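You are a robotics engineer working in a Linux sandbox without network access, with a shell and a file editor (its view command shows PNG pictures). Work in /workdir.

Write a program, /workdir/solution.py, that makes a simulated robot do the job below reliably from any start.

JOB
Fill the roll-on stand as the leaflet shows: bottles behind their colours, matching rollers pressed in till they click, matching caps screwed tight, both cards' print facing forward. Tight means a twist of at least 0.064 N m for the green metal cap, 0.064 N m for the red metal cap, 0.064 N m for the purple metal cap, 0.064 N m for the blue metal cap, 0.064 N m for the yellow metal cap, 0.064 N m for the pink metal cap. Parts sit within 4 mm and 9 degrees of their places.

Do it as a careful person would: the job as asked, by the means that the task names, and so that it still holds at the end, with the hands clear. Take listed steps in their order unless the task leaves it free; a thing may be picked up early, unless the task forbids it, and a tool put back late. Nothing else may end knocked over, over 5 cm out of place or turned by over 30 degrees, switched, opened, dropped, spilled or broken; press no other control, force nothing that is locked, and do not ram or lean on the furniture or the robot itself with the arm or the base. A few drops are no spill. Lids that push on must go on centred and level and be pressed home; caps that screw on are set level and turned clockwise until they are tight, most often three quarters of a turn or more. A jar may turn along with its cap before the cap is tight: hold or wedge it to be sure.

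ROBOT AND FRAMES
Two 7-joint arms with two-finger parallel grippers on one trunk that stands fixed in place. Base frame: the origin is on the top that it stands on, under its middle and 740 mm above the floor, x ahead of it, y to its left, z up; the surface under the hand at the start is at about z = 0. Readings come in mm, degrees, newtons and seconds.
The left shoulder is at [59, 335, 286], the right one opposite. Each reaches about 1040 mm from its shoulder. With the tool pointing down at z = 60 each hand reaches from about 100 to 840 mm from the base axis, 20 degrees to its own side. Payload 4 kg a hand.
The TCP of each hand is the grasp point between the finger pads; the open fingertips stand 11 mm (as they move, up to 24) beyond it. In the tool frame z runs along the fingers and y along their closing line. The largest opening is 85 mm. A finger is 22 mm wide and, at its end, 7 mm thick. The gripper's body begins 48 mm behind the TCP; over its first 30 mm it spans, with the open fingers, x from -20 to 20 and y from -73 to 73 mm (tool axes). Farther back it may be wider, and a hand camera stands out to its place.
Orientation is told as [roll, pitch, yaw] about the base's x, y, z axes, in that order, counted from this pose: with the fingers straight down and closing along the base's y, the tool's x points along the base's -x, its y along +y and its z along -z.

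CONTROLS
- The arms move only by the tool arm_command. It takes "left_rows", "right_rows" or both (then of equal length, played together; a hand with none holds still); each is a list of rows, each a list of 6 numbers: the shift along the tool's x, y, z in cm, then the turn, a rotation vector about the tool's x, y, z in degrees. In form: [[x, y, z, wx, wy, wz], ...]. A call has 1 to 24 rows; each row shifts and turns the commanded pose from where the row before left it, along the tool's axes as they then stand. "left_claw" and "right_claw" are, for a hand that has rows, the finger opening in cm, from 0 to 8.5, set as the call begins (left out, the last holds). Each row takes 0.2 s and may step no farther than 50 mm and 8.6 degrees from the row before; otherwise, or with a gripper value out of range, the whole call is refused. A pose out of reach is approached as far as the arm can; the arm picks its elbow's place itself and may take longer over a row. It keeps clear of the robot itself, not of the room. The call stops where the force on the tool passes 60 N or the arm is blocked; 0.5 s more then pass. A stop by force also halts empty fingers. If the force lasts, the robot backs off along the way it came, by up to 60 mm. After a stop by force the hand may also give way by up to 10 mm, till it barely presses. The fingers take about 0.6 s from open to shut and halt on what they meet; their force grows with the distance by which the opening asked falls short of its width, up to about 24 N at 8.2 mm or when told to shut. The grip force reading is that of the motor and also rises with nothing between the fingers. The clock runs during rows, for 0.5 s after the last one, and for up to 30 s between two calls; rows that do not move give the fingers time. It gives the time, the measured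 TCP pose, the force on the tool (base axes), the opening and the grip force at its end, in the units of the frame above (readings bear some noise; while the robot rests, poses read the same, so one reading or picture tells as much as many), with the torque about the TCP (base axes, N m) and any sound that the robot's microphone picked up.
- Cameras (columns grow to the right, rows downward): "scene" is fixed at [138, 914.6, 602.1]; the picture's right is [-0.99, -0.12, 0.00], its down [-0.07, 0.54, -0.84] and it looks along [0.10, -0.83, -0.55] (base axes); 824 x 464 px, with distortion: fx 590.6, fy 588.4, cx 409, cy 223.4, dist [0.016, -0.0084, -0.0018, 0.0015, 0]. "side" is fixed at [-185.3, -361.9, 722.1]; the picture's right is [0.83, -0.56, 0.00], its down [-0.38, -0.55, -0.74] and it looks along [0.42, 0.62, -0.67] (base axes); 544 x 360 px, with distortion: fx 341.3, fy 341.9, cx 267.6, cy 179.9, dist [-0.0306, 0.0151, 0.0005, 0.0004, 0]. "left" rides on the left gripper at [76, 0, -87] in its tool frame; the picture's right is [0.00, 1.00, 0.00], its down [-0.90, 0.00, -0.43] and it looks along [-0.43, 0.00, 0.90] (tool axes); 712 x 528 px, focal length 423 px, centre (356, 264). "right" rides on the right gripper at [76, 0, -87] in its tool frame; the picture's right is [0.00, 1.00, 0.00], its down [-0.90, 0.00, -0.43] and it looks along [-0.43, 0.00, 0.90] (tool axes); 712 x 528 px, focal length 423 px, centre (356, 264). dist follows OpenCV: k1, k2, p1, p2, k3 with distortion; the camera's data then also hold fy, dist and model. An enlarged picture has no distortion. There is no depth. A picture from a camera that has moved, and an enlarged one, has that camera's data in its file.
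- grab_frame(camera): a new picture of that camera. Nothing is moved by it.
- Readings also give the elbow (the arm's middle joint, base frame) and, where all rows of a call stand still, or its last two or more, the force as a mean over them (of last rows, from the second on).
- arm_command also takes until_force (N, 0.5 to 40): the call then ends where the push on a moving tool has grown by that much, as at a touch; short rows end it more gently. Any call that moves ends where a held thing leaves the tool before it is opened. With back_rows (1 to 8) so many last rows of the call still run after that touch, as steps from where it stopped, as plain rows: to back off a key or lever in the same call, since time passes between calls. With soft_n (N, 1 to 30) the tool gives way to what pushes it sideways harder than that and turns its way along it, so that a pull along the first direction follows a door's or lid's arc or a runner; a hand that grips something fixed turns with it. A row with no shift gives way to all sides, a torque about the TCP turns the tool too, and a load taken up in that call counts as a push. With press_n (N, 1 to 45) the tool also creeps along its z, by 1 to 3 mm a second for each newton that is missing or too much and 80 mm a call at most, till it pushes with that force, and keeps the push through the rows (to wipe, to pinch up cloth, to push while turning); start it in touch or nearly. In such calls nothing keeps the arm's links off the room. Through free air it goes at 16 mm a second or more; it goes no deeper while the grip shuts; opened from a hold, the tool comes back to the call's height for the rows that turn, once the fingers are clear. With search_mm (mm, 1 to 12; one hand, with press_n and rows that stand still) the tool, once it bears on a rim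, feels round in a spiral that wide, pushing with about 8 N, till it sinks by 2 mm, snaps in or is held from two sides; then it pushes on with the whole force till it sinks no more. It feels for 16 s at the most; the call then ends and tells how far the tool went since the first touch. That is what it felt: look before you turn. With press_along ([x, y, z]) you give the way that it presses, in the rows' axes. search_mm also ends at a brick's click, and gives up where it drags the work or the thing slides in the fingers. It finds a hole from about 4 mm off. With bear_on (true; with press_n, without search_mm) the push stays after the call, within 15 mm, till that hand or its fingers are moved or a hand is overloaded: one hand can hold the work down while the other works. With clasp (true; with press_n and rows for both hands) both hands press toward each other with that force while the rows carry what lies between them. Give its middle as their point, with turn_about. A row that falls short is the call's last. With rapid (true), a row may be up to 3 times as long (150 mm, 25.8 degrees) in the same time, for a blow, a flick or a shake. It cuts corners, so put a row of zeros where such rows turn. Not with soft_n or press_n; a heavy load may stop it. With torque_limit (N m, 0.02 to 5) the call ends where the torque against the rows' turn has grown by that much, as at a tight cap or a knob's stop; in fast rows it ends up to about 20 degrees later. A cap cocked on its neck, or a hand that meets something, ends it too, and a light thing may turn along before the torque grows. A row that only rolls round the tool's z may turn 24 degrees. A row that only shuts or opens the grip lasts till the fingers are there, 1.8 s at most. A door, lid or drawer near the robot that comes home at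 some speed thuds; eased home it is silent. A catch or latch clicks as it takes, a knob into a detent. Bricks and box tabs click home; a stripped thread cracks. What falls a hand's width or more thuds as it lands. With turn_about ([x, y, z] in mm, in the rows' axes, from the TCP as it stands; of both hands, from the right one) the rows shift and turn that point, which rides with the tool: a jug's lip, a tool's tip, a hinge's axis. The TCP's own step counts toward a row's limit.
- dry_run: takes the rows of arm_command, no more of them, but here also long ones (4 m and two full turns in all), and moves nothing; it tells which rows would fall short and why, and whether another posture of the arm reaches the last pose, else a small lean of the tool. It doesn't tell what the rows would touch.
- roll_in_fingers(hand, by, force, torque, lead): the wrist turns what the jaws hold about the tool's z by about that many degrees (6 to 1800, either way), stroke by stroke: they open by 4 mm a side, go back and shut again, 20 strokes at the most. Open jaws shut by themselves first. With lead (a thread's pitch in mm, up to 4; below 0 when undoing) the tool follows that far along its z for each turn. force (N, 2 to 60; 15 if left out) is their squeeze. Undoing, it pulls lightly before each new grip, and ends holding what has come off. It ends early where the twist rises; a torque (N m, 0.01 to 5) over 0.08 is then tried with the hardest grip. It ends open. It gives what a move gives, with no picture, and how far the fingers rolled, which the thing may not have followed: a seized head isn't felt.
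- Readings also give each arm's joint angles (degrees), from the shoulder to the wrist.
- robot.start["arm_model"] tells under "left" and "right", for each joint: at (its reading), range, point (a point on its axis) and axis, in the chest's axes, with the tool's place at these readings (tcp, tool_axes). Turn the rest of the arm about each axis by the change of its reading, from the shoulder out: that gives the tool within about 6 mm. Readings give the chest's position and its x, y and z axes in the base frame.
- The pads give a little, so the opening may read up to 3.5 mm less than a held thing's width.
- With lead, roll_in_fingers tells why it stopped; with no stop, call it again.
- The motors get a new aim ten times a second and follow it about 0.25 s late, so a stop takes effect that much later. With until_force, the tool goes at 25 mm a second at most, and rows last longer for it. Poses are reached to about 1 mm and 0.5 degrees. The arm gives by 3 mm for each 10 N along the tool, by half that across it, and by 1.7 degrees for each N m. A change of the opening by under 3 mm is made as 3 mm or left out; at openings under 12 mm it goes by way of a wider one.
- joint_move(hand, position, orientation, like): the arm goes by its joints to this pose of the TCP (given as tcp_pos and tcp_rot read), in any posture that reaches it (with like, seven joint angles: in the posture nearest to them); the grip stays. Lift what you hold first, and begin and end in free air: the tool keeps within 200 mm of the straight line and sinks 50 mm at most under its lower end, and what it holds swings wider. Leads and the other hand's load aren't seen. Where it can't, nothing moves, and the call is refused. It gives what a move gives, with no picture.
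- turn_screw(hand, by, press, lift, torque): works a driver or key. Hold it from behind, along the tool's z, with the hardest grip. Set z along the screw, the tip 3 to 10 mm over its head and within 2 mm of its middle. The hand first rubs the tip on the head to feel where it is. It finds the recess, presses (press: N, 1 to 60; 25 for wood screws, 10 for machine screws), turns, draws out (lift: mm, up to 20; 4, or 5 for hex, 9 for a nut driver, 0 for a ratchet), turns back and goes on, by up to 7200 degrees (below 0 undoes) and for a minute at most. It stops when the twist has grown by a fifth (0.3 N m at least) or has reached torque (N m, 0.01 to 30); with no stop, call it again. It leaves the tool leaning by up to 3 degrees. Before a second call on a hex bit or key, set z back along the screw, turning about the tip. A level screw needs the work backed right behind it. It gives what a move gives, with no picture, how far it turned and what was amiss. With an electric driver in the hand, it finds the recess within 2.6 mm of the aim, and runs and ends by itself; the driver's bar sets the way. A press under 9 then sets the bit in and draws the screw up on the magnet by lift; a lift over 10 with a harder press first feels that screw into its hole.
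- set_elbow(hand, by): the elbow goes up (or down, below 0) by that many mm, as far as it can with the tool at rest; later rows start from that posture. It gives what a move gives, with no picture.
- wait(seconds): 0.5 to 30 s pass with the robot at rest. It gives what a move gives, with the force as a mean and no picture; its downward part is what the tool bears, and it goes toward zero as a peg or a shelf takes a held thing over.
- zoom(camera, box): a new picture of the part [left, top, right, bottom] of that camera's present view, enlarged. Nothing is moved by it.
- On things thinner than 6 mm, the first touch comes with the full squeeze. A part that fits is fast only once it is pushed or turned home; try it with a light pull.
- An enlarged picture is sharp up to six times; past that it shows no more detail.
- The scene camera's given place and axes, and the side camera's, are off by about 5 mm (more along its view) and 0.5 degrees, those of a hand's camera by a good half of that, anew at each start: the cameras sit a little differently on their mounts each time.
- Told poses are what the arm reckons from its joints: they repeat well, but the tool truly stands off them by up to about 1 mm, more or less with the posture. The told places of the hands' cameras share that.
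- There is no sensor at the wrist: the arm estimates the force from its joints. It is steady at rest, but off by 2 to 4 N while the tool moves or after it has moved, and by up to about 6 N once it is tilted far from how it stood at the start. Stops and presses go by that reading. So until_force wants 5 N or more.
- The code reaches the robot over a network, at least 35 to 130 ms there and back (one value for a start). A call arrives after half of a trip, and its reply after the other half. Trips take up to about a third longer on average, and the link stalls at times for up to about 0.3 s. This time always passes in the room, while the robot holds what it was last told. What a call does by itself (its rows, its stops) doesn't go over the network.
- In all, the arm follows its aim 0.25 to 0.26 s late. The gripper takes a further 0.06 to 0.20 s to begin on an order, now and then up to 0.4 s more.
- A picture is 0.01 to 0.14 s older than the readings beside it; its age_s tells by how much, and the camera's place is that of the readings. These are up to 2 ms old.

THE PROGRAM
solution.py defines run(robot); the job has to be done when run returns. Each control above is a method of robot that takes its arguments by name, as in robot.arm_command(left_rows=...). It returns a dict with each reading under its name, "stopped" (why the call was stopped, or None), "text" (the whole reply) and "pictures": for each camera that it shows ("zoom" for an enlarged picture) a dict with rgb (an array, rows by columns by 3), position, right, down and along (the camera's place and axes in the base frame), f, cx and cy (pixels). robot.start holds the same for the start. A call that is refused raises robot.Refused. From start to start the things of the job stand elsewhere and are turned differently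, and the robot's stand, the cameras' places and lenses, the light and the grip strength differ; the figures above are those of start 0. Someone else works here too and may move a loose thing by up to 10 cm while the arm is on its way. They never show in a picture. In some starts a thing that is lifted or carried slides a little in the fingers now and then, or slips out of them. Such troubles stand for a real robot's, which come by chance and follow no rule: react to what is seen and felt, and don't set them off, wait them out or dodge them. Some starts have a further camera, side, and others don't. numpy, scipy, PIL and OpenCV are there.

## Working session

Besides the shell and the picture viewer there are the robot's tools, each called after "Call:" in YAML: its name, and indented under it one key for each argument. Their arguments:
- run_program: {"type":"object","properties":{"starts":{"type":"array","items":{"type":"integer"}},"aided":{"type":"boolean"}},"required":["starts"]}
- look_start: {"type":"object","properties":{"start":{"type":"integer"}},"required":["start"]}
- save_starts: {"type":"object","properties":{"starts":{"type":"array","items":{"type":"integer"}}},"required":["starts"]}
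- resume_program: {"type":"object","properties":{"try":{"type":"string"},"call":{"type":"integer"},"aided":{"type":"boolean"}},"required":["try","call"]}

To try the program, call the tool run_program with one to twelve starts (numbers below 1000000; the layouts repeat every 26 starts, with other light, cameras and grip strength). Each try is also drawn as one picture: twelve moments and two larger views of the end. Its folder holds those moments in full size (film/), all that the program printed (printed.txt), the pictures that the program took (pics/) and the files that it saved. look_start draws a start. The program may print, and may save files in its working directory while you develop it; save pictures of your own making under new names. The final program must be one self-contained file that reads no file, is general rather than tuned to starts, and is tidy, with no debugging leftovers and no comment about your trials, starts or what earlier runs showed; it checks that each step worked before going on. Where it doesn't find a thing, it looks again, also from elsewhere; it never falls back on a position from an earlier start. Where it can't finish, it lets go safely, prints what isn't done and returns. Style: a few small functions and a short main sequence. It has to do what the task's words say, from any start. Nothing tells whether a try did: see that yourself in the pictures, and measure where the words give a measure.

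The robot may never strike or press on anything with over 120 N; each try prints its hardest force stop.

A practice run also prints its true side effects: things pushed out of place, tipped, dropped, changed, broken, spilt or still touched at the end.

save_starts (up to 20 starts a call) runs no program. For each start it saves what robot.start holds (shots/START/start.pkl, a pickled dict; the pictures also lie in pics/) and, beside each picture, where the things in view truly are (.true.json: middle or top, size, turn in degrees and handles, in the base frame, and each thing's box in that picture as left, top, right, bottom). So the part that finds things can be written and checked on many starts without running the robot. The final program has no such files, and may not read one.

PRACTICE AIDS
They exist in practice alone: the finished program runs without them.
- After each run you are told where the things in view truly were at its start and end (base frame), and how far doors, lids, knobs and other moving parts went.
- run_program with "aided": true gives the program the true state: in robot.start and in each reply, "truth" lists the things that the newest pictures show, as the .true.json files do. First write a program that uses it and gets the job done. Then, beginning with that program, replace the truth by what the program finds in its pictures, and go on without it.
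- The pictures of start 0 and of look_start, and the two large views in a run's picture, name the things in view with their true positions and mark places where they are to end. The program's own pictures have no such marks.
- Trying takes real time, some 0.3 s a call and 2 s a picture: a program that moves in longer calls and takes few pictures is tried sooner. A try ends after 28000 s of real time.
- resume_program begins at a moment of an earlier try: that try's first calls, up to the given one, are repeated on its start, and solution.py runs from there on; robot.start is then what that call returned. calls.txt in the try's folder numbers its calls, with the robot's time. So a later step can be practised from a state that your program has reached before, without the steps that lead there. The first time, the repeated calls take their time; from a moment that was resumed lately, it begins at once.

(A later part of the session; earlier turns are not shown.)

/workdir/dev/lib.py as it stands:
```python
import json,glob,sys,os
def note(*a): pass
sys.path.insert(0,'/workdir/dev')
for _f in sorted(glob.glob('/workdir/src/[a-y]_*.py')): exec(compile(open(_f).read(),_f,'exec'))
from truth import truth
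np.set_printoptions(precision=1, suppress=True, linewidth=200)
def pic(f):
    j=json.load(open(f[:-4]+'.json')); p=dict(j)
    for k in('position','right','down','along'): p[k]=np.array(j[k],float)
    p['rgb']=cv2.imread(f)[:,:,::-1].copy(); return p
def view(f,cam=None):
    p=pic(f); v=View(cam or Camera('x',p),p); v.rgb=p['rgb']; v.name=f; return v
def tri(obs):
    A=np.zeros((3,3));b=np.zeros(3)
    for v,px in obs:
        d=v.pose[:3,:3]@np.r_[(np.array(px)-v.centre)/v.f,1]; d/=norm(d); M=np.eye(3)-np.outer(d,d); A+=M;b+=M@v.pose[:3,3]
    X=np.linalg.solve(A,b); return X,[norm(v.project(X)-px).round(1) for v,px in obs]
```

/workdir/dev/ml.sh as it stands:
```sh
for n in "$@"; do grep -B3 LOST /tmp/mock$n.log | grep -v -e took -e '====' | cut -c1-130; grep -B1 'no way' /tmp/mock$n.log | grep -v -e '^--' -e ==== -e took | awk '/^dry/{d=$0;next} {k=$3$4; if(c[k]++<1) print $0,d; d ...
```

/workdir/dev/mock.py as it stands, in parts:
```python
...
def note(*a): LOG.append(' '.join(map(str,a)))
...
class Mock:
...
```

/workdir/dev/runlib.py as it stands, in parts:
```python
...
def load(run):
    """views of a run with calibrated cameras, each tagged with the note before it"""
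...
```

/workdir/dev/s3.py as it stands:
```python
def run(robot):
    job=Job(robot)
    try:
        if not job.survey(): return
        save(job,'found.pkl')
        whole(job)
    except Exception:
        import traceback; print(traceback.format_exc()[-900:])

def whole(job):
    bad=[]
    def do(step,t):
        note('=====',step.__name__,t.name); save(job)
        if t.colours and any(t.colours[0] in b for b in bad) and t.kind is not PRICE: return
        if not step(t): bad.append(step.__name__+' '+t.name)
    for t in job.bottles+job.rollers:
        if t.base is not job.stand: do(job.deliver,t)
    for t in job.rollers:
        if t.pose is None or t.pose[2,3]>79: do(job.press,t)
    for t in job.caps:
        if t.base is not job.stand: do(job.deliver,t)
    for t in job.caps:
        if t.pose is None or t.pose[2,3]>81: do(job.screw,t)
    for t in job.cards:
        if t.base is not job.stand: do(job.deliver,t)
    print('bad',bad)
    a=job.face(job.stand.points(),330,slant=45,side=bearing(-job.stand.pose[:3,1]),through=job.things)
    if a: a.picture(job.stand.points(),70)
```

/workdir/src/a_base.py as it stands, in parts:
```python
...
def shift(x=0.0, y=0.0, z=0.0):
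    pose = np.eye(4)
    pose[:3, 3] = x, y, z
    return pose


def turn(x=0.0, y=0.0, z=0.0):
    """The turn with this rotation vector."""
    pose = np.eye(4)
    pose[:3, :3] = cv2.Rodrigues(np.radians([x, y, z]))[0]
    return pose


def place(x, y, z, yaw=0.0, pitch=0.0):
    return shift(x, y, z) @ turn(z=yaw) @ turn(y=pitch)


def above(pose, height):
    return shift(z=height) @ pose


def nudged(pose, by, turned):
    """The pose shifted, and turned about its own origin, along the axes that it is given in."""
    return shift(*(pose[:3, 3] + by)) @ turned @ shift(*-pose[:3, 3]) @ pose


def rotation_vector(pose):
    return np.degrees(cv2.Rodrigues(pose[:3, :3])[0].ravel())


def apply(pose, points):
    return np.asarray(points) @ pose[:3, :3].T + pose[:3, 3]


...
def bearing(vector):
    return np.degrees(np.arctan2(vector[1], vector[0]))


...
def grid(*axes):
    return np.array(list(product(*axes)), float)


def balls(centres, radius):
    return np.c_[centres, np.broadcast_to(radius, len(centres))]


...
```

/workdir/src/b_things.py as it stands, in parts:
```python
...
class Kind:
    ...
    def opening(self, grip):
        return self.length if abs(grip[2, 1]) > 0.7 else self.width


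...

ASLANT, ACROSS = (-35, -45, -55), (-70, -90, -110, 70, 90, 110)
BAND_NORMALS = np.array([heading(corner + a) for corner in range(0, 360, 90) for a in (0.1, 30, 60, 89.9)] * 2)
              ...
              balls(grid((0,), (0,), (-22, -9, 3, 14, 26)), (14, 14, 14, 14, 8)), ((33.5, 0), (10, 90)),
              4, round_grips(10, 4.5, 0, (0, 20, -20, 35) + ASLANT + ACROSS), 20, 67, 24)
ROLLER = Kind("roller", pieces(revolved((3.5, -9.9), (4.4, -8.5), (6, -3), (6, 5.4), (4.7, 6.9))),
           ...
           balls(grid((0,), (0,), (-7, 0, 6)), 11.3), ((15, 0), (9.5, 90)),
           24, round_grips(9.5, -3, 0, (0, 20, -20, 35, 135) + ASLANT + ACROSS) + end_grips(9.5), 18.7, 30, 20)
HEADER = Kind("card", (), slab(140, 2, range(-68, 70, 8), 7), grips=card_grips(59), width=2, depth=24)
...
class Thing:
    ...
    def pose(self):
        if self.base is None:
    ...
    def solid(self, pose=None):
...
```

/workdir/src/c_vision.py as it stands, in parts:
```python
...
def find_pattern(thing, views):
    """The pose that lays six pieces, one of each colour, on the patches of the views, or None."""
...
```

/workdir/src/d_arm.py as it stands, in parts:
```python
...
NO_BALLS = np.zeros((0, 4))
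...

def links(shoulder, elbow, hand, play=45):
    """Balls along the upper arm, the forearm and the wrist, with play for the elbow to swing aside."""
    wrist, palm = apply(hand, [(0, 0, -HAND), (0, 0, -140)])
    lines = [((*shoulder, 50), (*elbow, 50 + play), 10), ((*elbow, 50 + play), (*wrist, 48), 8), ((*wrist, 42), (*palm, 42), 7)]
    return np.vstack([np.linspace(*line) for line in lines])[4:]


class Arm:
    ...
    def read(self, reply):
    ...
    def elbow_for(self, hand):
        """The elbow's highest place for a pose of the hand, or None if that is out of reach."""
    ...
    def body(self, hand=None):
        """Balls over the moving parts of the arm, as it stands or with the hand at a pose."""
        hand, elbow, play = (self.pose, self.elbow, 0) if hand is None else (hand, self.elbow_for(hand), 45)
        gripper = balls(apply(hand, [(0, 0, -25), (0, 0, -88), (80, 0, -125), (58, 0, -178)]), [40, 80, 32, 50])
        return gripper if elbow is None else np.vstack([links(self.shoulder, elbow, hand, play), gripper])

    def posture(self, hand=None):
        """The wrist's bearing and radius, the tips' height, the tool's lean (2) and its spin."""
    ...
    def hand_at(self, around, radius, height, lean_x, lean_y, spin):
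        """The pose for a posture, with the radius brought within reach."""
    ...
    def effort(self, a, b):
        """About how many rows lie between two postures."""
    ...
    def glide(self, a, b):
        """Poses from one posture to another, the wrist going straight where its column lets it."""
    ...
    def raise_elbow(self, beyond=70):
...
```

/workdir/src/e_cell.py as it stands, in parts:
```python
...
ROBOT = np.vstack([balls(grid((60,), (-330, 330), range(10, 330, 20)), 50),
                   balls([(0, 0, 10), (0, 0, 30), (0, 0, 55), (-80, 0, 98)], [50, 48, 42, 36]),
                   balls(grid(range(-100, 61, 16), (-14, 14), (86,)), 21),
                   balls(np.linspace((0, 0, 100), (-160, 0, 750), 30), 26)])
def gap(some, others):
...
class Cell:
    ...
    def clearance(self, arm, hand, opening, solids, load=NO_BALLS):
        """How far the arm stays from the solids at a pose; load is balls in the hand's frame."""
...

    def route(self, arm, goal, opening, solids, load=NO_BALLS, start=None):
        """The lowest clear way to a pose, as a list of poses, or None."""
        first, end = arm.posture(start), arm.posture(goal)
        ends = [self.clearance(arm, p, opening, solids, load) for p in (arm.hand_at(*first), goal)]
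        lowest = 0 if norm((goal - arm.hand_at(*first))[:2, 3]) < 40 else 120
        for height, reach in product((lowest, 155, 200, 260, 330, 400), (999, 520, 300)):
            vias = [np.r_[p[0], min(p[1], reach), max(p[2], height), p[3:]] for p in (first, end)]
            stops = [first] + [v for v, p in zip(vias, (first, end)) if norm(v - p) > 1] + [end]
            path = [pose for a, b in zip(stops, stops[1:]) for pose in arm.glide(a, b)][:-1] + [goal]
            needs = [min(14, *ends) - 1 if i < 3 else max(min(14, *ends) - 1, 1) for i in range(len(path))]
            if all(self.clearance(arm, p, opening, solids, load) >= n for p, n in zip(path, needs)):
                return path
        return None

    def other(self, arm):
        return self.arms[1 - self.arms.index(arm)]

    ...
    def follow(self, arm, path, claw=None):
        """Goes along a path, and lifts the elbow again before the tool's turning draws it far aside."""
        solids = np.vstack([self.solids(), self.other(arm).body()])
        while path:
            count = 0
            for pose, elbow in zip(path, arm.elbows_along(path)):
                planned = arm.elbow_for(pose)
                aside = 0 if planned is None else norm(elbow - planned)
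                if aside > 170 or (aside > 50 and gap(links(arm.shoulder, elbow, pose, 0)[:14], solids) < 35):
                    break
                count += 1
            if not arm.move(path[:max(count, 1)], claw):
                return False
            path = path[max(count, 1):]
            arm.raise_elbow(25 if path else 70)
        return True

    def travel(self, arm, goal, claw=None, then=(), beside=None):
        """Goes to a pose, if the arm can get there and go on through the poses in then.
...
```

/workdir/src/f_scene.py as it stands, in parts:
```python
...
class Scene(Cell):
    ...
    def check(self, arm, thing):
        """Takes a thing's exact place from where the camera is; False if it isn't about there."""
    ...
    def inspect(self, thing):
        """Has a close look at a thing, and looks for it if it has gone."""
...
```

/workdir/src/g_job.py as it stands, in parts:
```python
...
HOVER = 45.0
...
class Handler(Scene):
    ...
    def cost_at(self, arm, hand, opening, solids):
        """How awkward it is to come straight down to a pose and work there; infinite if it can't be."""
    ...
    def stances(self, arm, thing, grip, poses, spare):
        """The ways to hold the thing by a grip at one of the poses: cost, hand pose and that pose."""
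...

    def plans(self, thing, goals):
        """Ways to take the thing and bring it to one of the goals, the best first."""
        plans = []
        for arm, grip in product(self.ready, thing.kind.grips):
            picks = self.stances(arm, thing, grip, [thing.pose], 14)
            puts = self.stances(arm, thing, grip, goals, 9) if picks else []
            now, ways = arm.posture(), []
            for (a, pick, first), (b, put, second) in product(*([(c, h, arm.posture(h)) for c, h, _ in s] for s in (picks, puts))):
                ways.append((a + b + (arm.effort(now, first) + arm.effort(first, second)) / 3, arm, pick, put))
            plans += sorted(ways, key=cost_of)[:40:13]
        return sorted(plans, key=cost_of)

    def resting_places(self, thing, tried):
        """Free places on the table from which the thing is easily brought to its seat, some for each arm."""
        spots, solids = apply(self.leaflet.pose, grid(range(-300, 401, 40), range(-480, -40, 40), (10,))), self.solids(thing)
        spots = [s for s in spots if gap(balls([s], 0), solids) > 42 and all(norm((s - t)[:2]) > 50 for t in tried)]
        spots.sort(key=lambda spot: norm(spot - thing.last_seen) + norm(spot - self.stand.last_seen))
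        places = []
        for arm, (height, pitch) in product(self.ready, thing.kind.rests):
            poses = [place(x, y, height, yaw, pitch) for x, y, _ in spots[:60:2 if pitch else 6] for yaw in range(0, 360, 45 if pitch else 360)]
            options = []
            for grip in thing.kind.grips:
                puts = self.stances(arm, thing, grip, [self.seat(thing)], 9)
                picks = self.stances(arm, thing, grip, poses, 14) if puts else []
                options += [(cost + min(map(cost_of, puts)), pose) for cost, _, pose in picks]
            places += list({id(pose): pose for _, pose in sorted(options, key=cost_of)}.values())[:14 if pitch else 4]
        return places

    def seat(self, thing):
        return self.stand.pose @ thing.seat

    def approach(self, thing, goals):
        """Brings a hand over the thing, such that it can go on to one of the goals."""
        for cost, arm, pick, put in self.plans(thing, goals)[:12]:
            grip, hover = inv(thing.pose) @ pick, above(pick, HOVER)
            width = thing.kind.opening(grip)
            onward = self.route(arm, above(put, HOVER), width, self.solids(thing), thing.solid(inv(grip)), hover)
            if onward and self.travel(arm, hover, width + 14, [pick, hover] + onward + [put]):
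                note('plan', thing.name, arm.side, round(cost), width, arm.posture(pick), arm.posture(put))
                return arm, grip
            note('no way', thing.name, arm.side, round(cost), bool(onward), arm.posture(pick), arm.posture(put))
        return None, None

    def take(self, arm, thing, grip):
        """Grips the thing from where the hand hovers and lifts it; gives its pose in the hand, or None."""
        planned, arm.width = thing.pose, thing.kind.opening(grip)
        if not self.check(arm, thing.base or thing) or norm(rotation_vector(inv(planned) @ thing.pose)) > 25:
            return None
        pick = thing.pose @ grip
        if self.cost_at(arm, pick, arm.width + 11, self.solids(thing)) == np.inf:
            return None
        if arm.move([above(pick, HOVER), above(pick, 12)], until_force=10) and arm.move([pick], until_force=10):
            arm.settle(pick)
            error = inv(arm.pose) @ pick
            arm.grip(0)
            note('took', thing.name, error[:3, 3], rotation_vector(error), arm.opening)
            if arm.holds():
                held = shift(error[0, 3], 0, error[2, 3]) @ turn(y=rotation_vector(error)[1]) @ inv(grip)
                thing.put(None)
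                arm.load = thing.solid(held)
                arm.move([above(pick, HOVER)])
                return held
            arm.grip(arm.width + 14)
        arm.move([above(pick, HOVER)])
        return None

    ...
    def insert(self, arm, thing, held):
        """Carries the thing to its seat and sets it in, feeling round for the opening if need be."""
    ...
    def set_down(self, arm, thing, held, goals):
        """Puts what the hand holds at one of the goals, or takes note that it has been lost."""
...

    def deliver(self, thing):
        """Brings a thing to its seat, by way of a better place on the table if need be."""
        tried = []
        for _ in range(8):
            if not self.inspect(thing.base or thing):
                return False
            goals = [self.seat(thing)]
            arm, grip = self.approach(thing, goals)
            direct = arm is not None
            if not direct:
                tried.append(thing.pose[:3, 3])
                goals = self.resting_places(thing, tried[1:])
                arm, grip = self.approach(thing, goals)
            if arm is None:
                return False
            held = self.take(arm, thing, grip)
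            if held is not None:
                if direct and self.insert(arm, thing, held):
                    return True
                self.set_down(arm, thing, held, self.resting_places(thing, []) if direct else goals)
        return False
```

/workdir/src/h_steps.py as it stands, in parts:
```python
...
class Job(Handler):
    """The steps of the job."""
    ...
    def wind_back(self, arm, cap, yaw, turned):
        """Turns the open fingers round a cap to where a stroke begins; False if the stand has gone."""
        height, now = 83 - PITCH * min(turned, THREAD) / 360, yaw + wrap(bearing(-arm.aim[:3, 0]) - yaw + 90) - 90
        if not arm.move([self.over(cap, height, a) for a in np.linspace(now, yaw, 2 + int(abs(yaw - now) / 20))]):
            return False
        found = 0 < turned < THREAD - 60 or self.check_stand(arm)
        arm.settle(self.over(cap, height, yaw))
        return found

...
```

```bash
cd /workdir; grep -e '#' -e roll_ runs/029_start0/log.txt | cut -c1-250; tail -4 runs/029_start0/log.txt | cut -c1-250; cat /tmp/m_a.txt /tmp/m_b.txt
```

```text
   # screw green cap right 9
   # stand [ 1.8  0.3  0.2 -0.4] 0.94
   # stand [ 0.3 -0.2  0.1 -0.1] 0.92
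[594.9] roll_ r n0 p[324.3 236.9 106.7] r[   0.   -0. -115.] F-1.6 w28.5 J[64. 53. -1. 60.  1. 67. -0.] {'hand': 'right', 'by': np.float64(120.0), 'force': 24, 'torque': 0.075, 'lead': 2.0} ['fingers rolled: 120.0', 'strokes: 2']
   # rolled 120.0 0 
[605.8] roll_ r n0 p[323.6 237.  105.3] r[  -0.    0. -115.] F-0.7 w28.9 J[ 57.  55. -18.  60.  16.  68.  -9.] {'hand': 'right', 'by': np.float64(120.0), 'force': 24, 'torque': 0.075, 'lead': 2.0} ['fingers rolled: 120.0', 'strokes: 2']
   # rolled 240.0 0 
[616.6] roll_ r n0 p[323.1 235.8 105.8] r[   0.    0. -115.] F-0.1 w28.9 J[ 54.  56. -25.  60.  22.  69. -12.] {'hand': 'right', 'by': np.float64(120.0), 'force': 24, 'torque': 0.075, 'lead': 2.0} ['fingers rolled: 120.0', 'strokes: 2']
   # rolled 360.0 0 
[627.6] roll_ r n0 p[323.8 236.  104.4] r[  -0.    0. -115.] F0.4 w28.5 J[ 54.  56. -24.  60.  22.  69. -12.] {'hand': 'right', 'by': np.float64(120.0), 'force': 24, 'torque': 0.075, 'lead': 2.0} ['fingers rolled: 120.0', 'strokes: 2']
   # rolled 480.0 0 
[638.5] roll_ r n0 p[323.8 236.4 103. ] r[   0.   -0. -115.] F-1.1 w28.9 J[ 56.  55. -22.  60.  20.  68. -11.] {'hand': 'right', 'by': np.float64(120.0), 'force': 24, 'torque': 0.075, 'lead': 2.0} ['fingers rolled: 120.0', 'strokes: 2']
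   # rolled 600.0 0 
[649.1] roll_ r n0 p[324.3 236.  103.3] r[ -0.   0. -85.] F0.5 w28.9 J[ 53.  56. -28.  60.  25.  69.  16.] {'hand': 'right', 'by': np.float64(90.0), 'force': 24, 'torque': 0.075, 'lead': 2.0} ['fingers rolled: 90.0', 'strokes: 2']
   # rolled 690.0 0 (80.0, -16.0, -90.0, -85.0)
   # stand [ 0.1  0.5  0.  -0.1] 0.93
[667.1] roll_ r n0 p[324.5 236.5 102.9] r[  0.   0. -26.] F-0.1 w28.5 J[ 46.  62. -50.  59.  45.  76.  65.] {'hand': 'right', 'by': 50, 'force': 24, 'torque': 0.075, 'lead': 2.0} ['fingers rolled: 27.0', 'strokes: 2', 'stopped: the twist at the wrist
   # rolled 740.0 1 (80.0, -48.0, -88.0, -85.0)
   # stand [-0.2  0.1  0.2 -0. ] 0.92
[680.4] roll_ r n0 p[324.8 236.6 102.9] r[ 0.  0. -4.] F-0.6 w28.9 J[ 42.  69. -68.  59.  60.  83.  82.] {'hand': 'right', 'by': 50, 'force': 24, 'torque': 0.075, 'lead': 2.0} ['fingers rolled: 2.0', 'strokes: 2', 'stopped: the twist at the wrist ros
   # rolled 790.0 2 (80.0, -51.0, -89.0, -86.0)
   # stand [-0.1  0.1  0.3 -0.4] 0.92
   # forced True 2.44002924324262 (79.0, -52.0, -91.0, -86.0)
   # screw red cap right 9
   # stand [ 0.1  0.1  0.2 -0. ] 0.93
   # stand [ 0.1 -0.   0.5  0. ] 0.93
[695.8] roll_ r n0 p[328.3 188.8 112.7] r[0. 0. 2.] F0.5 w0.0 J[ 63.  47.   1.  72.  -1.  62. 121.] {'hand': 'right', 'by': np.float64(120.0), 'force': 24, 'torque': 0.075, 'lead': 2.0} ['fingers rolled: 0.0', 'strokes: 0', 'stopped: the jaws are shu
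   # rolled 120.0 0 
[695.8] roll_ r n0 p[328.3 188.8 112.7] r[0. 0. 2.] F0.5 w0.0 J[ 63.  47.   1.  72.  -1.  62. 121.] {'hand': 'right', 'by': np.float64(120.0), 'force': 24, 'torque': 0.075, 'lead': 2.0} ['fingers rolled: 0.0', 'strokes: 0', 'stopped: the jaws are shu
   # rolled 120.0 0 
[697.4] arm_c r n3 p[328.1 188.7 112.4] r[0. 0. 2.] F-0.4 w28.1 J[ 63.  47.   1.  72.  -1.  62. 121.] {'right_claw': 2.77} 
[698.3] arm_c r n2 p[327.8 188.9 158. ] r[0. 0. 2.] F0.5 w28.1 J[ 63.  44.   0.  68.  -0.  68. 120.]  
1 bad ['deliver green roller', 'deliver blue roller', 'deliver purple cap'] t 525 worst 24 plans 20 noway 22 dry 3 limit 0 raises 16 cpu 58
8 bad ['deliver pink roller'] t 679 worst 20 plans 22 noway 6 dry 6 limit 0 raises 25 cpu 75
5 bad ['deliver red roller', 'deliver green cap'] t 612 worst -120 plans 24 noway 31 dry 0 limit 0 raises 20 cpu 84
6 bad ['deliver blue cap'] t 685 worst 10 plans 25 noway 1 dry 0 limit 0 raises 23 cpu 77
```

```bash
cd /workdir; python3 - <<'EOF'
p='/workdir/src/h_steps.py'; s=open(p).read()
s=s.replace("""        found = 0 < turned <""","""        arm.raise_elbow(60)
        found = 0 < turned <""")
open(p,'w').write(s)
EOF
cd dev; export OMP_NUM_THREADS=1; bash ml.sh 1 8 5 6; (timeout 200 python3 why.py 1:green_roller 1:blue_roller 1:purple_cap > /tmp/w1 &) ; timeout 200 python3 why.py 8:pink_roller 5:red_roller 5:green_cap 6:blue_cap; cat /tmp/w1
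```

```text
no way yellow roller left 62 True [-84. 419. 7.5 24.7 -24.7 129. ] [ 2.9 434.4 77. -19. 51.6 17.4] dry [ 59. 49. -37. 111. 53. 72. -176.]
no way purple cap right 54 False [ 57.2 392.7 11.5 0.8 35. -58.5] [ 51. 466. 79.5 28.6 20.2 -105.8] 
no way green roller left 55 True [-84.1 500.9 7.5 24.7 -24.7 129.1] [-63.9 401.8 77. 54.9 -3. -29.3] dry [ 47. 40. -49. 116. 51. 78. -175.]
no way red roller right 42 True [ 94.5 454.1 7.5 21.1 -28. -57.5] [ 93.7 509. 77. -15. -52.9 70.5] 
no way green cap right 11 True [ 87.9 488.3 3.5 0. -0. -106.9] [ 57. 334.8 3.5 -0. -0. -57. ] 
no way pink cap right 17 True [ 96.1 451. 3.5 0. -0. 1.6] [ 72.4 327.8 3.5 -0. -0. -72.4] 
CLOSE right 8 314 [ 63.   9.  60. 118.  -9.  58. -32.]
CLOSE right 8 314 [ 63.   9.  60. 118.  -9.  58. -32.]
CLOSE right -21 202 [ 58.   9.  63. 118.  -9.  58. -31.]
no way blue cap left 25 False [-86.9 499.1 5. 19.9 2. 2.6] [-139.7 251. 5. 0. -20. -40.3] 
8 pink roller [-51.  84.   6.] bench [ 208. -380.    6.] axis [1.  0.3 0. ]
   right [(-15, 'robot', 0), (-17, 'robot', 1), (-18, 'robot', 2), (-19, 'robot', 6)] {'floor/reach': 3, 'reach': 16, 'spin': 8}
   left [(-36, 'robot', 5), (-44, 'robot', 12), (-44, 'robot', 9), (-53, 'robot', 12)] {'reach': 25, 'spin': 5, 'floor/reach': 6}
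   stand [264.7 190.4] -48
5 red roller [175. 236.   6.] bench [ -43. -336.    6.] axis [-0.8 -0.6  0. ]
   right [(42, 'yellow bottle', 9), (36, 'robot', 10), (28, 'robot', 8), (28, 'robot', 5)] {'spin': 1, 'floor/reach': 10, 'reach': 6}
   left [(-14, 'yellow bottle', 10), (-14, 'yellow bottle', 10), (-999, 'spin', 12), (-999, 'spin', 12)] {'spin': 5, 'reach': 30, 'floor/reach': 2}
   stand [273.3 121.6] -136
5 green cap [ 78. 158.  10.] bench [  81. -344.    9.] axis [-0.9  0.3  0. ]
   right [(40, 'pink cap', 13), (39, 'pink cap', 12), (39, 'pink cap', 9), (32, 'robot', 17)] {'floor/reach': 2, 'reach': 20, 'spin': 5}
   left [(-5, 'robot', 14), (-21, 'robot', 15), (-34, 'robot', 15), (-999, 'spin', 17)] {'floor/reach': 3, 'spin': 9, 'reach': 28}
   stand [273.3 121.6] -136
6 blue cap [ 76. -55.  10.] bench [ 194. -218.   10.] axis [-0.1  1.   0. ]
   right [(-4, 'wood rack', 17), (-8, 'robot', 17), (-10, 'robot', 16), (-10, 'robot', 15)] {'floor/reach': 7, 'reach': 13, 'spin': 14}
   left [(19, 'robot', 10), (1, 'robot', 9), (-2, 'robot', 14), (-4, 'wood rack', 17)] {'reach': 6, 'spin': 5, 'floor/reach': 10}
   stand [266.   97.9] -47
```

```bash
cd /workdir; ls shots/8/pics; python3 - <<'EOF'
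import cv2,numpy as np,glob
ims=[]
for n in (8,5,6,1):
    im=cv2.imread(glob.glob(f'/workdir/shots/{n}/pics/*scene.png')[0]); ims.append(cv2.resize(im,(824,464)))
cv2.imwrite('/workdir/dev/v.png',np.vstack([np.hstack(ims[:2]),np.hstack(ims[2:])]))
EOF
grep -n -A12 'deliver red roller' /tmp/mock5.log | cut -c1-150 | head -30
```

```text
000_left.json
000_left.png
000_left.true.json
000_right.json
000_right.png
000_right.true.json
000_scene.json
000_scene.png
000_scene.true.json
000_side.json
000_side.png
000_side.true.json
36:===== deliver red roller
37-no way red roller right 42 True [ 94.5 454.1   7.5  21.1 -28.  -57.5] [ 93.7 509.   77.  -15.  -52.9  70.5]
38-no way red roller right 13 True [ 78.6 576.1   1.2  -0.    0.  -41.6] [ 57.3 333.7   1.2  -0.   -0.  -57.3]
39-no way red roller right 17 True [ 72.1 528.9   4.8  12.    9.   54.9] [ 57.6 341.    2.7   0.    0.   32.4]
40-no way red roller right 18 True [  78.   572.7    2.7   -0.     0.  -131. ] [  55.7  333.4    2.7   -0.     0.  -100.7]
41-no way red roller right 18 True [  79.1  582.5    2.7   -0.     0.  -132.1] [  58.2  336.4    2.7   -0.     0.  -103.2]
42-no way red roller right 20 True [ 87.4 496.7   5.   12.  -16.  -50.4] [ 73.7 616.8   5.   14.1 -14.1 -28.7]
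43-no way red roller right 26 True [  72.1  528.9    4.8   12.     9.  -125.1] [ 77.7 631.6   2.7  -0.   -0.  -32.7]
44-no way red roller right 28 True [ 64.4 487.1   6.9  24.   18.1  62.6] [ 43.4 327.6   4.8  10.6  10.6  91.6]
45-no way red roller right 29 True [ 78.  572.7   2.7   0.    0.   49. ] [ 56.3 328.7   2.7   0.    0.   33.7]
46-no way red roller right 29 True [ 78.6 576.1   1.2   0.    0.  138.4] [ 57.3 333.7   1.2   0.   -0.  122.7]
47-no way red roller right 30 True [ 72.1 665.6   5.  -12.   16.  -35.1] [ 54.  445.    5.  -14.1  14.1  -9. ]
48-no way red roller right 30 True [  78.   572.7    2.7   -0.     0.  -131. ] [  69.3  359.3    4.8  -10.6  -10.6 -114.3]
```

View /workdir/dev/v.png

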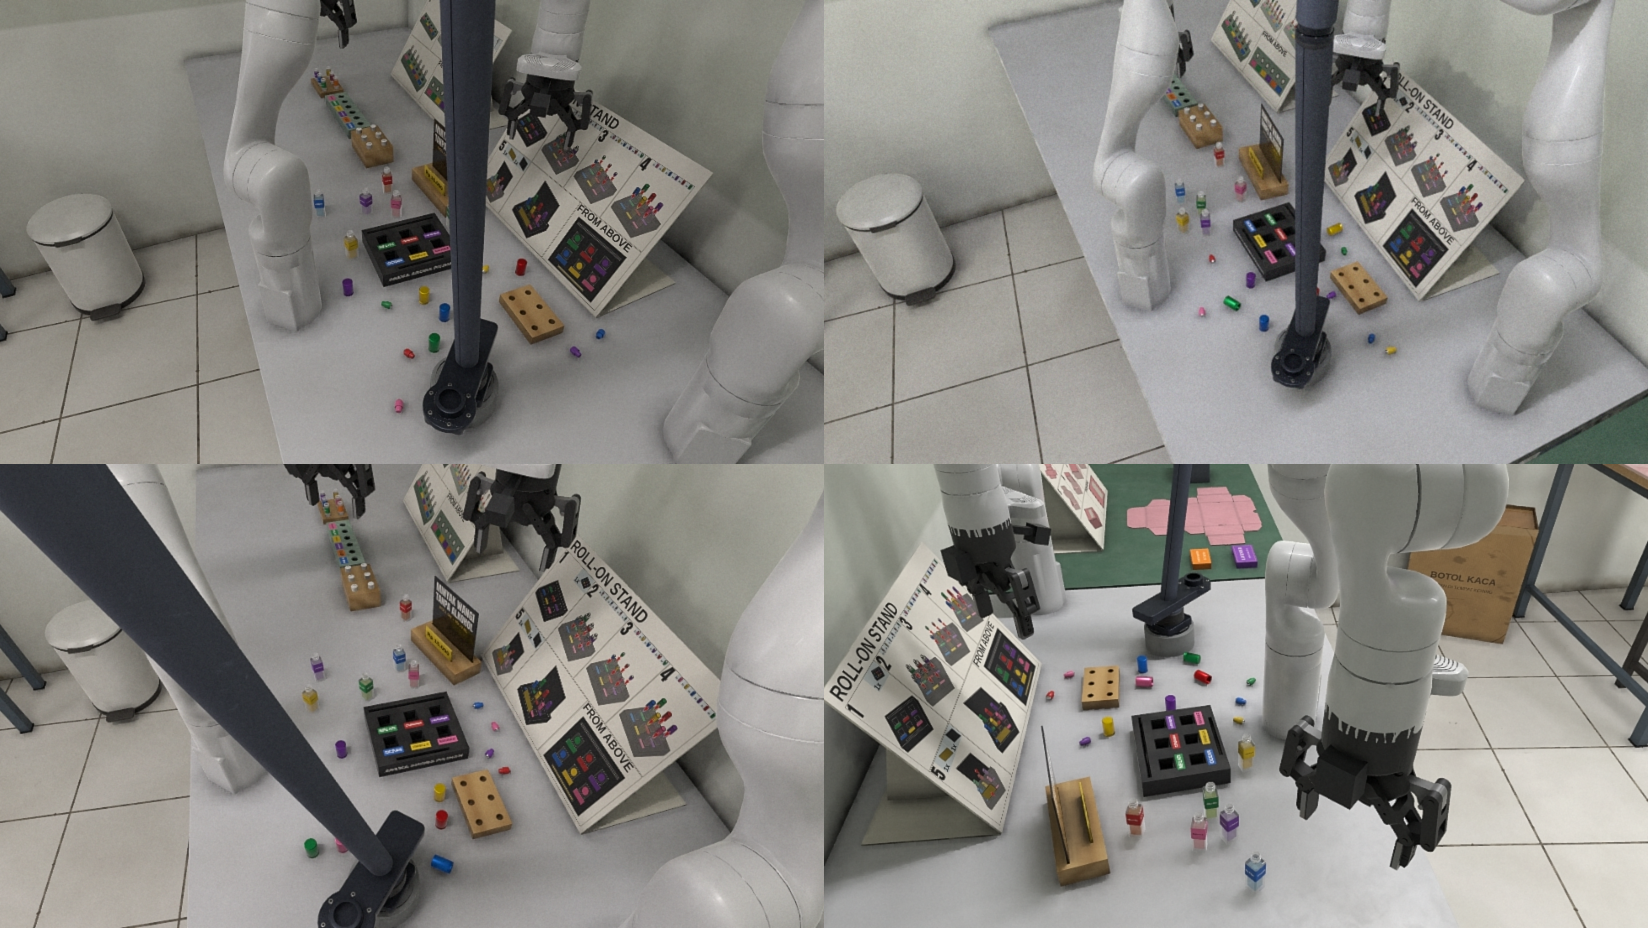

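```bash
cd /workdir/dev; cat /tmp/w1; sed -n 18,36p /tmp/mock5.log | cut -c1-140; grep -c CLOSE /tmp/mock5.log; grep -n -B2 -A2 CLOSE /tmp/mock5.log | cut -c1-140 | head -40; cat > q1.py <<'EOF'
from mock import *
for n in range(26):
    lib.refit=refit
    S=pickle.load(open(f'/workdir/shots/{n}/start.pkl','rb'))
    R=Mock(n); job=Job(R); L=find_pattern(job.leaflet,job.first_views)
    if L is None: print(n,None); continue
    print(n,round(bearing(L[:3,0])),[apply(inv(L),a.shoulder)[:2].round().tolist() for a in job.arms],apply(inv(L),(0,0,0))[:2].round())
EOF
timeout 300 python3 q1.py
```

```text
1 green roller [ 11. 212.   6.] bench [ 110. -396.    6.] axis [ 1.  -0.1  0. ]
   right [(0, 'robot', 7), (0, 'robot', 4), (-1, 'robot', 9), (-2, 'robot', 6)] {'reach': 16, 'floor/reach': 3, 'spin': 8}
   left [(-7, 'robot', 12), (-50, 'robot', 12), (-999, 'spin', 10), (-999, 'spin', 10)] {'spin': 5, 'reach': 30, 'floor/reach': 4}
   stand [253.2 242.5] -130
1 blue roller [ 69. 232.   6.] bench [  54. -370.    6.] axis [ 0.3 -1.   0. ]
   right [(-5, 'robot', 7), (-26, 'robot', 12), (-26, 'robot', 9), (-27, 'robot', 11)] {'reach': 5, 'spin': 1, 'floor/reach': 14}
   left [(-1, 'robot', 12), (-999, 'spin', 10), (-999, 'spin', 9), (-999, 'spin', 2)] {'spin': 5, 'reach': 30, 'floor/reach': 3}
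   stand [253.2 242.5] -130
1 purple cap [81.  5. 15.] bench [ 202. -197.   15.] axis [0. 0. 1.]
   right [(2, 'robot', 6), (2, 'robot', 5), (2, 'robot', 3), (1, 'robot', 6)] {'spin': 18, 'reach': 43, 'floor/reach': 18}
   left [(2, 'robot', 6), (2, 'robot', 5), (2, 'robot', 3), (1, 'robot', 6)] {'spin': 18, 'reach': 42, 'floor/reach': 19}
   stand [253.2 242.5] -130
plan yellow bottle left 22 20 [-10.8 283.4  38.    8.5  18.1 -14.2] [-44.7 390.3  46.   14.3  13.9  -1.2]
took yellow bottle [ 0. -0. -0.] [0. 0. 0.] 20
seated yellow bottle [0. 0. 0.] [10.]
===== deliver pink bottle
plan pink bottle left 18 20 [-16.1 321.6  38.    0.   -0.   90.1] [-54.1 279.   46.    0.   -0.   98.3]
took pink bottle [0. 0. 0.] [0. 0. 0.] 20
seated pink bottle [0. 0. 0.] [10.]
===== deliver green roller
CLOSE right 8 314 [ 63.   9.  60. 118.  -9.  58. -32.]
CLOSE right 8 314 [ 63.   9.  60. 118.  -9.  58. -32.]
CLOSE right -21 202 [ 58.   9.  63. 118.  -9.  58. -31.]
CLOSE right -21 202 [ 58.   9.  63. 118.  -9.  58. -31.]
CLOSE right -48 236 [ 12.   6.  18. 117.  -2.  57. -41.]
CLOSE right -71 253 [  9.   6.  21. 117.  -3.  57. -40.]
CLOSE right -71 253 [  9.   6.  21. 117.  -3.  57. -40.]
plan green roller left 55 12.4 [ -34.8  491.8    7.5  -12.    32.9 -125.2] [-60.8 536.4  77.   55.   -0.8 -30.1]
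took green roller [-0.  0.  0.] [0. 0. 0.] 12.4
seated green roller [0. 0. 0.] [10.]
===== deliver red roller
13
24-seated pink bottle [0. 0. 0.] [10.]
25-===== deliver green roller
26:CLOSE right 8 314 [ 63.   9.  60. 118.  -9.  58. -32.]
27:CLOSE right 8 314 [ 63.   9.  60. 118.  -9.  58. -32.]
28:CLOSE right -21 202 [ 58.   9.  63. 118.  -9.  58. -31.]
29:CLOSE right -21 202 [ 58.   9.  63. 118.  -9.  58. -31.]
30:CLOSE right -48 236 [ 12.   6.  18. 117.  -2.  57. -41.]
31:CLOSE right -71 253 [  9.   6.  21. 117.  -3.  57. -40.]
32:CLOSE right -71 253 [  9.   6.  21. 117.  -3.  57. -40.]
33-plan green roller left 55 12.4 [ -34.8  491.8    7.5  -12.    32.9 -125.2] [-60.8 536.4  77.   55.   -0.8 -30.1]
34-took green roller [-0.  0.  0.] [0. 0. 0.] 12.4
--
109-seated blue cap [0. 0. 0.] [10.]
110-===== deliver yellow cap
111:CLOSE right -91 89 [  5.   6.  24. 117.  -3.  57. -40.]
112:CLOSE right -108 91 [  1.   6.  27. 117.  -3.  57. -39.]
113:CLOSE right -120 92 [ -3.   6.  31. 118.  -4.  57. -39.]
114:CLOSE right -120 92 [ -3.   6.  31. 118.  -4.  57. -39.]
115-plan yellow cap left 19 18.7 [-88.6 542.   12.    0.   -0.  122.5] [-44.2 276.2  80.    0.   -0.   88.4]
116-took yellow cap [ 0. -0.  0.] [0. 0. 0.] 18.7
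117:CLOSE right -120 49 [ -3.   6.  31. 118.  -4.  57. -39.]
118:CLOSE right -120 49 [ -3.   6.  31. 118.  -4.  57. -39.]
119-seated yellow cap [0. 0. 0.] [10.]
120-===== deliver pink cap
0 -93 [[584.0, -414.0], [-74.0, -454.0]] [ 259. -494.]
1 -137 [[447.0, 32.0], [-7.0, -447.0]] [ 264. -249.]
2 -132 [[411.0, -17.0], [-79.0, -460.0]] [ 206. -283.]
3 -90 [[436.0, -424.0], [-224.0, -419.0]] [ 105. -481.]
4 -94 [[342.0, -381.0], [-316.0, -424.0]] [  17. -462.]
5 -137 [[424.0, 3.0], [-22.0, -483.0]] [ 245. -280.]
6 -134 [[407.0, -41.0], [-66.0, -501.0]] [ 212. -314.]
7 -89 [[354.0, -401.0], [-306.0, -394.0]] [  23. -457.]
8 -132 [[443.0, -21.0], [-49.0, -461.0]] [ 237. -286.]
9 -84 [[-212.0, -410.0], [-869.0, -339.0]] [-547. -435.]
10 -89 [[-50.0, -464.0], [-709.0, -457.0]] [-380. -520.]
11 -133 [[467.0, 3.0], [-14.0, -449.0]] [ 268. -267.]
12 -87 [[496.0, -384.0], [-163.0, -354.0]] [ 164. -429.]
13 -135 [[436.0, 1.0], [-32.0, -464.0]] [ 245. -274.]
14 -84 [[478.0, -444.0], [-178.0, -374.0]] [ 144. -468.]
15 -136 [[478.0, 0.0], [18.0, -473.0]] [ 291. -278.]
16 -135 [[498.0, 4.0], [35.0, -466.0]] [ 309. -273.]
17 -89 [[-40.0, -392.0], [-700.0, -378.0]] [-371. -445.]
18 -91 [[387.0, -458.0], [-273.0, -470.0]] [  58. -524.]
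19 -135 [[412.0, -43.0], [-56.0, -508.0]] [ 221. -318.]
20 -135 [[477.0, -6.0], [9.0, -472.0]] [ 285. -282.]
21 -88 [[-277.0, -352.0], [-937.0, -332.0]] [-609. -402.]
22 -92 [[454.0, -361.0], [-206.0, -379.0]] [ 125. -430.]
23 -90 [[395.0, -405.0], [-265.0, -403.0]] [  64. -464.]
24 -92 [[532.0, -396.0], [-128.0, -421.0]] [ 204. -468.]
25 -87 [[451.0, -465.0], [-208.0, -433.0]] [ 119. -509.]
```

```bash
cd /workdir; python3 - <<'EOF'
def sub(p,*pairs):
    s=open(p).read()
    for a,b in pairs:
        assert s.count(a)==1,(p,a,s.count(a)); s=s.replace(a,b)
    open(p,'w').write(s)
open('/workdir/dev/ed.py','w').write('''def sub(p,*pairs):
    p='/workdir/'+p; s=open(p).read()
    for a,b in pairs:
        assert s.count(a)==1,(p,a,s.count(a)); s=s.replace(a,b)
    open(p,'w').write(s)
def between(p,a,b,new):
    p='/workdir/'+p; s=open(p).read(); i=s.index(a); j=s.index(b,i) if b else len(s); open(p,'w').write(s[:i]+new+s[j:])
''')
import sys; sys.path.insert(0,'dev'); from ed import *
sub('src/d_arm.py',("def links(shoulder, elbow, hand, play=45):","def links(shoulder, elbow, hand, play=20):"),("self.elbow_for(hand), 45)","self.elbow_for(hand), 20)"))
sub('src/b_things.py',("ACROSS = (-35, -45, -55), (-70, -90, -110, 70, 90, 110)","ACROSS = (-35, -45, -55), (-70, -90, -110, 70, 90, 110, 125, 140)"),("(0, 20, -20, 35, 135)","(0, 20, -20, 35)"))
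between('src/e_cell.py','    def route(','    def other(','''    def ways(self, arm, start, goal):
        """Ways from a posture to a pose, the low and plain ones first."""
        here, end = arm.hand_at(*start), arm.posture(goal)
        lowest = 0 if norm((goal - here)[:2, 3]) < 40 else 120
        for back, lean, height, radius in product((0, 90), (1, 0), (lowest, 155, 200, 260, 330, 400), (999, 520, 300)):
            out, into = np.r_[arm.posture(here @ shift(z=-back))[:5], start[5]], arm.posture(goal @ shift(z=-back))
            vias = [np.r_[p[0], min(p[1], radius), max(p[2], height), p[3:5] * lean, p[5]] for p in (out, into)]
            stops = pairwise([start, out, *vias, into, end])
            yield [pose for a, b in stops if norm(b - a) > 1 for pose in arm.glide(a, b)][:-1] + [goal]

    def route(self, arm, goal, opening, solids, load=NO_BALLS, start=None):
        """The lowest clear way to a pose, as a list of poses, or None."""
        start, known = arm.posture(start), {}

        def room(pose):
            if (key := pose.round(2).tobytes()) not in known:
                known[key] = self.clearance(arm, pose, opening, solids, load)
            return known[key]

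        first, last = room(arm.hand_at(*start)), room(goal)
        for path in self.ways(arm, start, goal) if last > 1.5 else ():
            if all(room(pose) >= min(14, last, max(first, min(first + 6 * (i - 2), 2))) - 1 for i, pose in enumerate(path)):
                return path
        return None

''')
sub('src/e_cell.py',("(aside > 50 and gap(links(arm.shoulder, elbow, pose, 0)[:14], solids) < 35)","(aside > 25 and gap(links(arm.shoulder, elbow, pose, 0)[:14], solids) < 30)"),("arm.raise_elbow(25 if path else 70)","arm.raise_elbow(15 if path else 70)"))
between('src/g_job.py','    def plans(','    def seat(','''    def plans(self, thing, goals):
        """Ways to take the thing and bring it to one of the goals, the best first.

        A part that lies may be taken a little askew: the jaws turn it as they shut.
        """
        plans, skews = [], (0, 20, -20) if abs(thing.pose[2, 2]) < 0.5 else (0,)
        for arm, grip in product(self.ready, thing.kind.grips):
            picks = [(cost + abs(skew), hand, skew) for skew in skews
                     for cost, hand, _ in self.stances(arm, thing, grip, [swung(thing.pose, skew)], 14)]
            puts = self.stances(arm, thing, grip, goals, 9) if picks else []
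            now, ways = arm.posture(), []
            for (a, pick, skew, first), (b, put, _, second) in product(*([(*s, arm.posture(s[1])) for s in found] for found in (picks, puts))):
                ways.append((a + b + (arm.effort(now, first) + arm.effort(first, second)) / 3, arm, pick, put, skew))
            plans += sorted(ways, key=cost_of)[:40:13]
        return sorted(plans, key=cost_of)

    def free_places(self, thing, tried):
        """Poses for the thing on the open table, near the stand and away from the spots tried."""
        spots, solids = apply(self.leaflet.pose, grid(range(-300, 401, 40), range(-480, -40, 40), (10,))), self.solids(thing)
        spots = [s for s in spots if gap(balls([s], 0), solids) > 42 and gap(balls([s], 0), ROBOT) > 110
                 and all(norm((s - t)[:2]) > 50 for t in tried)]
        spots.sort(key=lambda spot: norm(spot - thing.last_seen) + norm(spot - self.stand.last_seen))
        return [place(x, y, height, yaw, pitch) for height, pitch in thing.kind.rests
                for x, y, _ in spots[:60:2 if pitch else 6] for yaw in range(0, 360, 45 if pitch else 360)]

    def handy_places(self, thing, poses):
        """Those of the poses from which the thing is easily brought to its seat, some for each arm."""
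        places = []
        for arm, (_, some) in product(self.ready, [(up, list(some)) for up, some in groupby(poses, lambda pose: pose[2, 2] > 0.5)]):
            options = []
            for grip in thing.kind.grips:
                puts = self.stances(arm, thing, grip, [self.seat(thing)], 9)
                picks = self.stances(arm, thing, grip, some, 14) if puts else []
                options += [(cost + min(map(cost_of, puts)), pose) for cost, _, pose in picks]
            places += list({id(pose): pose for _, pose in sorted(options, key=cost_of)}.values())[:2 + len(some) // 20]
        return places

    def goals(self, thing, tried):
        """Where to bring the thing: to its seat, else to a handy place, else to any free one."""
        yield [self.seat(thing)]
        free = self.free_places(thing, tried)
        yield self.handy_places(thing, free)
        yield free[::3]

''')
between('src/g_job.py','    def approach(','        if self.cost_at(arm, pick, arm.width + 11','''    def approach(self, thing, goals):
        """Brings a hand over the thing, such that it can go on to one of the goals; gives the arm, its grip and the skew."""
        for cost, arm, pick, put, skew in self.plans(thing, goals)[:20]:
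            grip, hover = inv(swung(thing.pose, skew)) @ pick, above(pick, HOVER)
            width = thing.kind.opening(grip)
            onward = self.route(arm, above(put, HOVER), width, self.solids(thing), thing.solid(inv(grip)), hover)
            if onward and self.travel(arm, hover, width + 14, [pick, hover] + onward + [put]):
                note('plan', thing.name, arm.side, round(cost), width, skew, arm.posture(pick), arm.posture(put))
                return arm, grip, skew
            note('no way', thing.name, arm.side, round(cost), bool(onward), arm.posture(pick), arm.posture(put))
        return None

    def take(self, thing, arm, grip, skew):
        """Grips the thing from where the hand hovers and lifts it; gives its pose in the hand, or None."""
        planned, arm.width = thing.pose, thing.kind.opening(grip)
        if not self.check(arm, thing.base or thing) or norm(rotation_vector(inv(planned) @ thing.pose)) > 25:
            return None
        pick = swung(thing.pose, skew) @ grip
''')
between('src/g_job.py','    def deliver(',None,'''    def deliver(self, thing):
        """Brings a thing to its seat, by way of a better place on the table if need be."""
        tried = []
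        for _ in range(8):
            if not self.inspect(thing.base or thing):
                return False
            for detour, goals in enumerate(self.goals(thing, tried[1:] + tried[-1:] * (len(tried) > 1))):
                if plan := self.approach(thing, goals):
                    break
            else:
                return False
            tried += [thing.last_seen] * bool(detour)
            held = self.take(thing, *plan)
            if held is not None:
                if not detour and self.insert(plan[0], thing, held):
                    return True
                self.set_down(plan[0], thing, held, goals if detour else self.free_places(thing, []))
        return False


''')
sub('src/g_job.py',("self.goals(thing, tried[1:] + tried[-1:] * (len(tried) > 1))","self.goals(thing, tried[1:])"))
sub('src/a_base.py',('def rotation_vector(','''def swung(pose, angle):
    """The pose turned about the vertical through its origin."""
    return nudged(pose, 0, turn(z=angle))


def rotation_vector('''))
EOF
cd dev; export OMP_NUM_THREADS=1; (timeout 550 python3 mock.py 1 8 > /tmp/m_a.txt 2>&1 &) ; timeout 550 python3 mock.py 5 6; sleep 5; cat /tmp/m_a.txt; bash ml.sh 1 8 5 6
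```

```text
5 bad [] t 892 worst -18 plans 27 noway 6 dry 5 limit 0 raises 38 cpu 112
6 bad [] t 786 worst 26 plans 26 noway 2 dry 0 limit 0 raises 28 cpu 86
1 bad [] t 765 worst 37 plans 26 noway 6 dry 6 limit 0 raises 24 cpu 68
8 bad [] t 691 worst 26 plans 22 noway 3 dry 0 limit 0 raises 26 cpu 54
no way yellow roller left 68 True [-97.4 591.6 9. 31.8 -31.8 142.4] [-66.2 337.2 76.1 44.3 -7.6 -33.5] dry [ 71. 55. -43. 94. 48. 95. -178.]
no way green roller right 15 False [ 83.6 512.1 2.7 -0. 0. 96.4] [140.3 423.6 4.8 10.6 -10.6 -95.3] 
no way pink roller left 59 True [-90.8 510.1 7.5 24.7 -24.7 135.8] [-87.2 462.4 77. 47.2 -28.2 -33.7] dry [ 50. 78. -70. 102. 57. 118. -28.]
no way blue cap left 22 False [ -96.3 493.6 3.5 0. -0. -107.1] [-136.9 322.4 3.5 0. -0. -88.1] 
CLOSE left 5 -15 [ 46.  37.  10.  94. -21.  74. 120.]
CLOSE left -3 -23 [ 50.  37.  13.  93. -18.  74. 112.]
CLOSE left -3 -23 [ 50.  37.  13.  93. -18.  74. 112.]
no way red roller right 21 False [ 49.5 336.9 1.2 -0. 0. -102.9] [132.6 405.6 1.2 0. -0. 2.4] 
no way blue roller right 13 False [ 47.6 487.3 1.1 0. -0. 81.4] [132.8 405. 1.2 0. -0. 47.2] 
```

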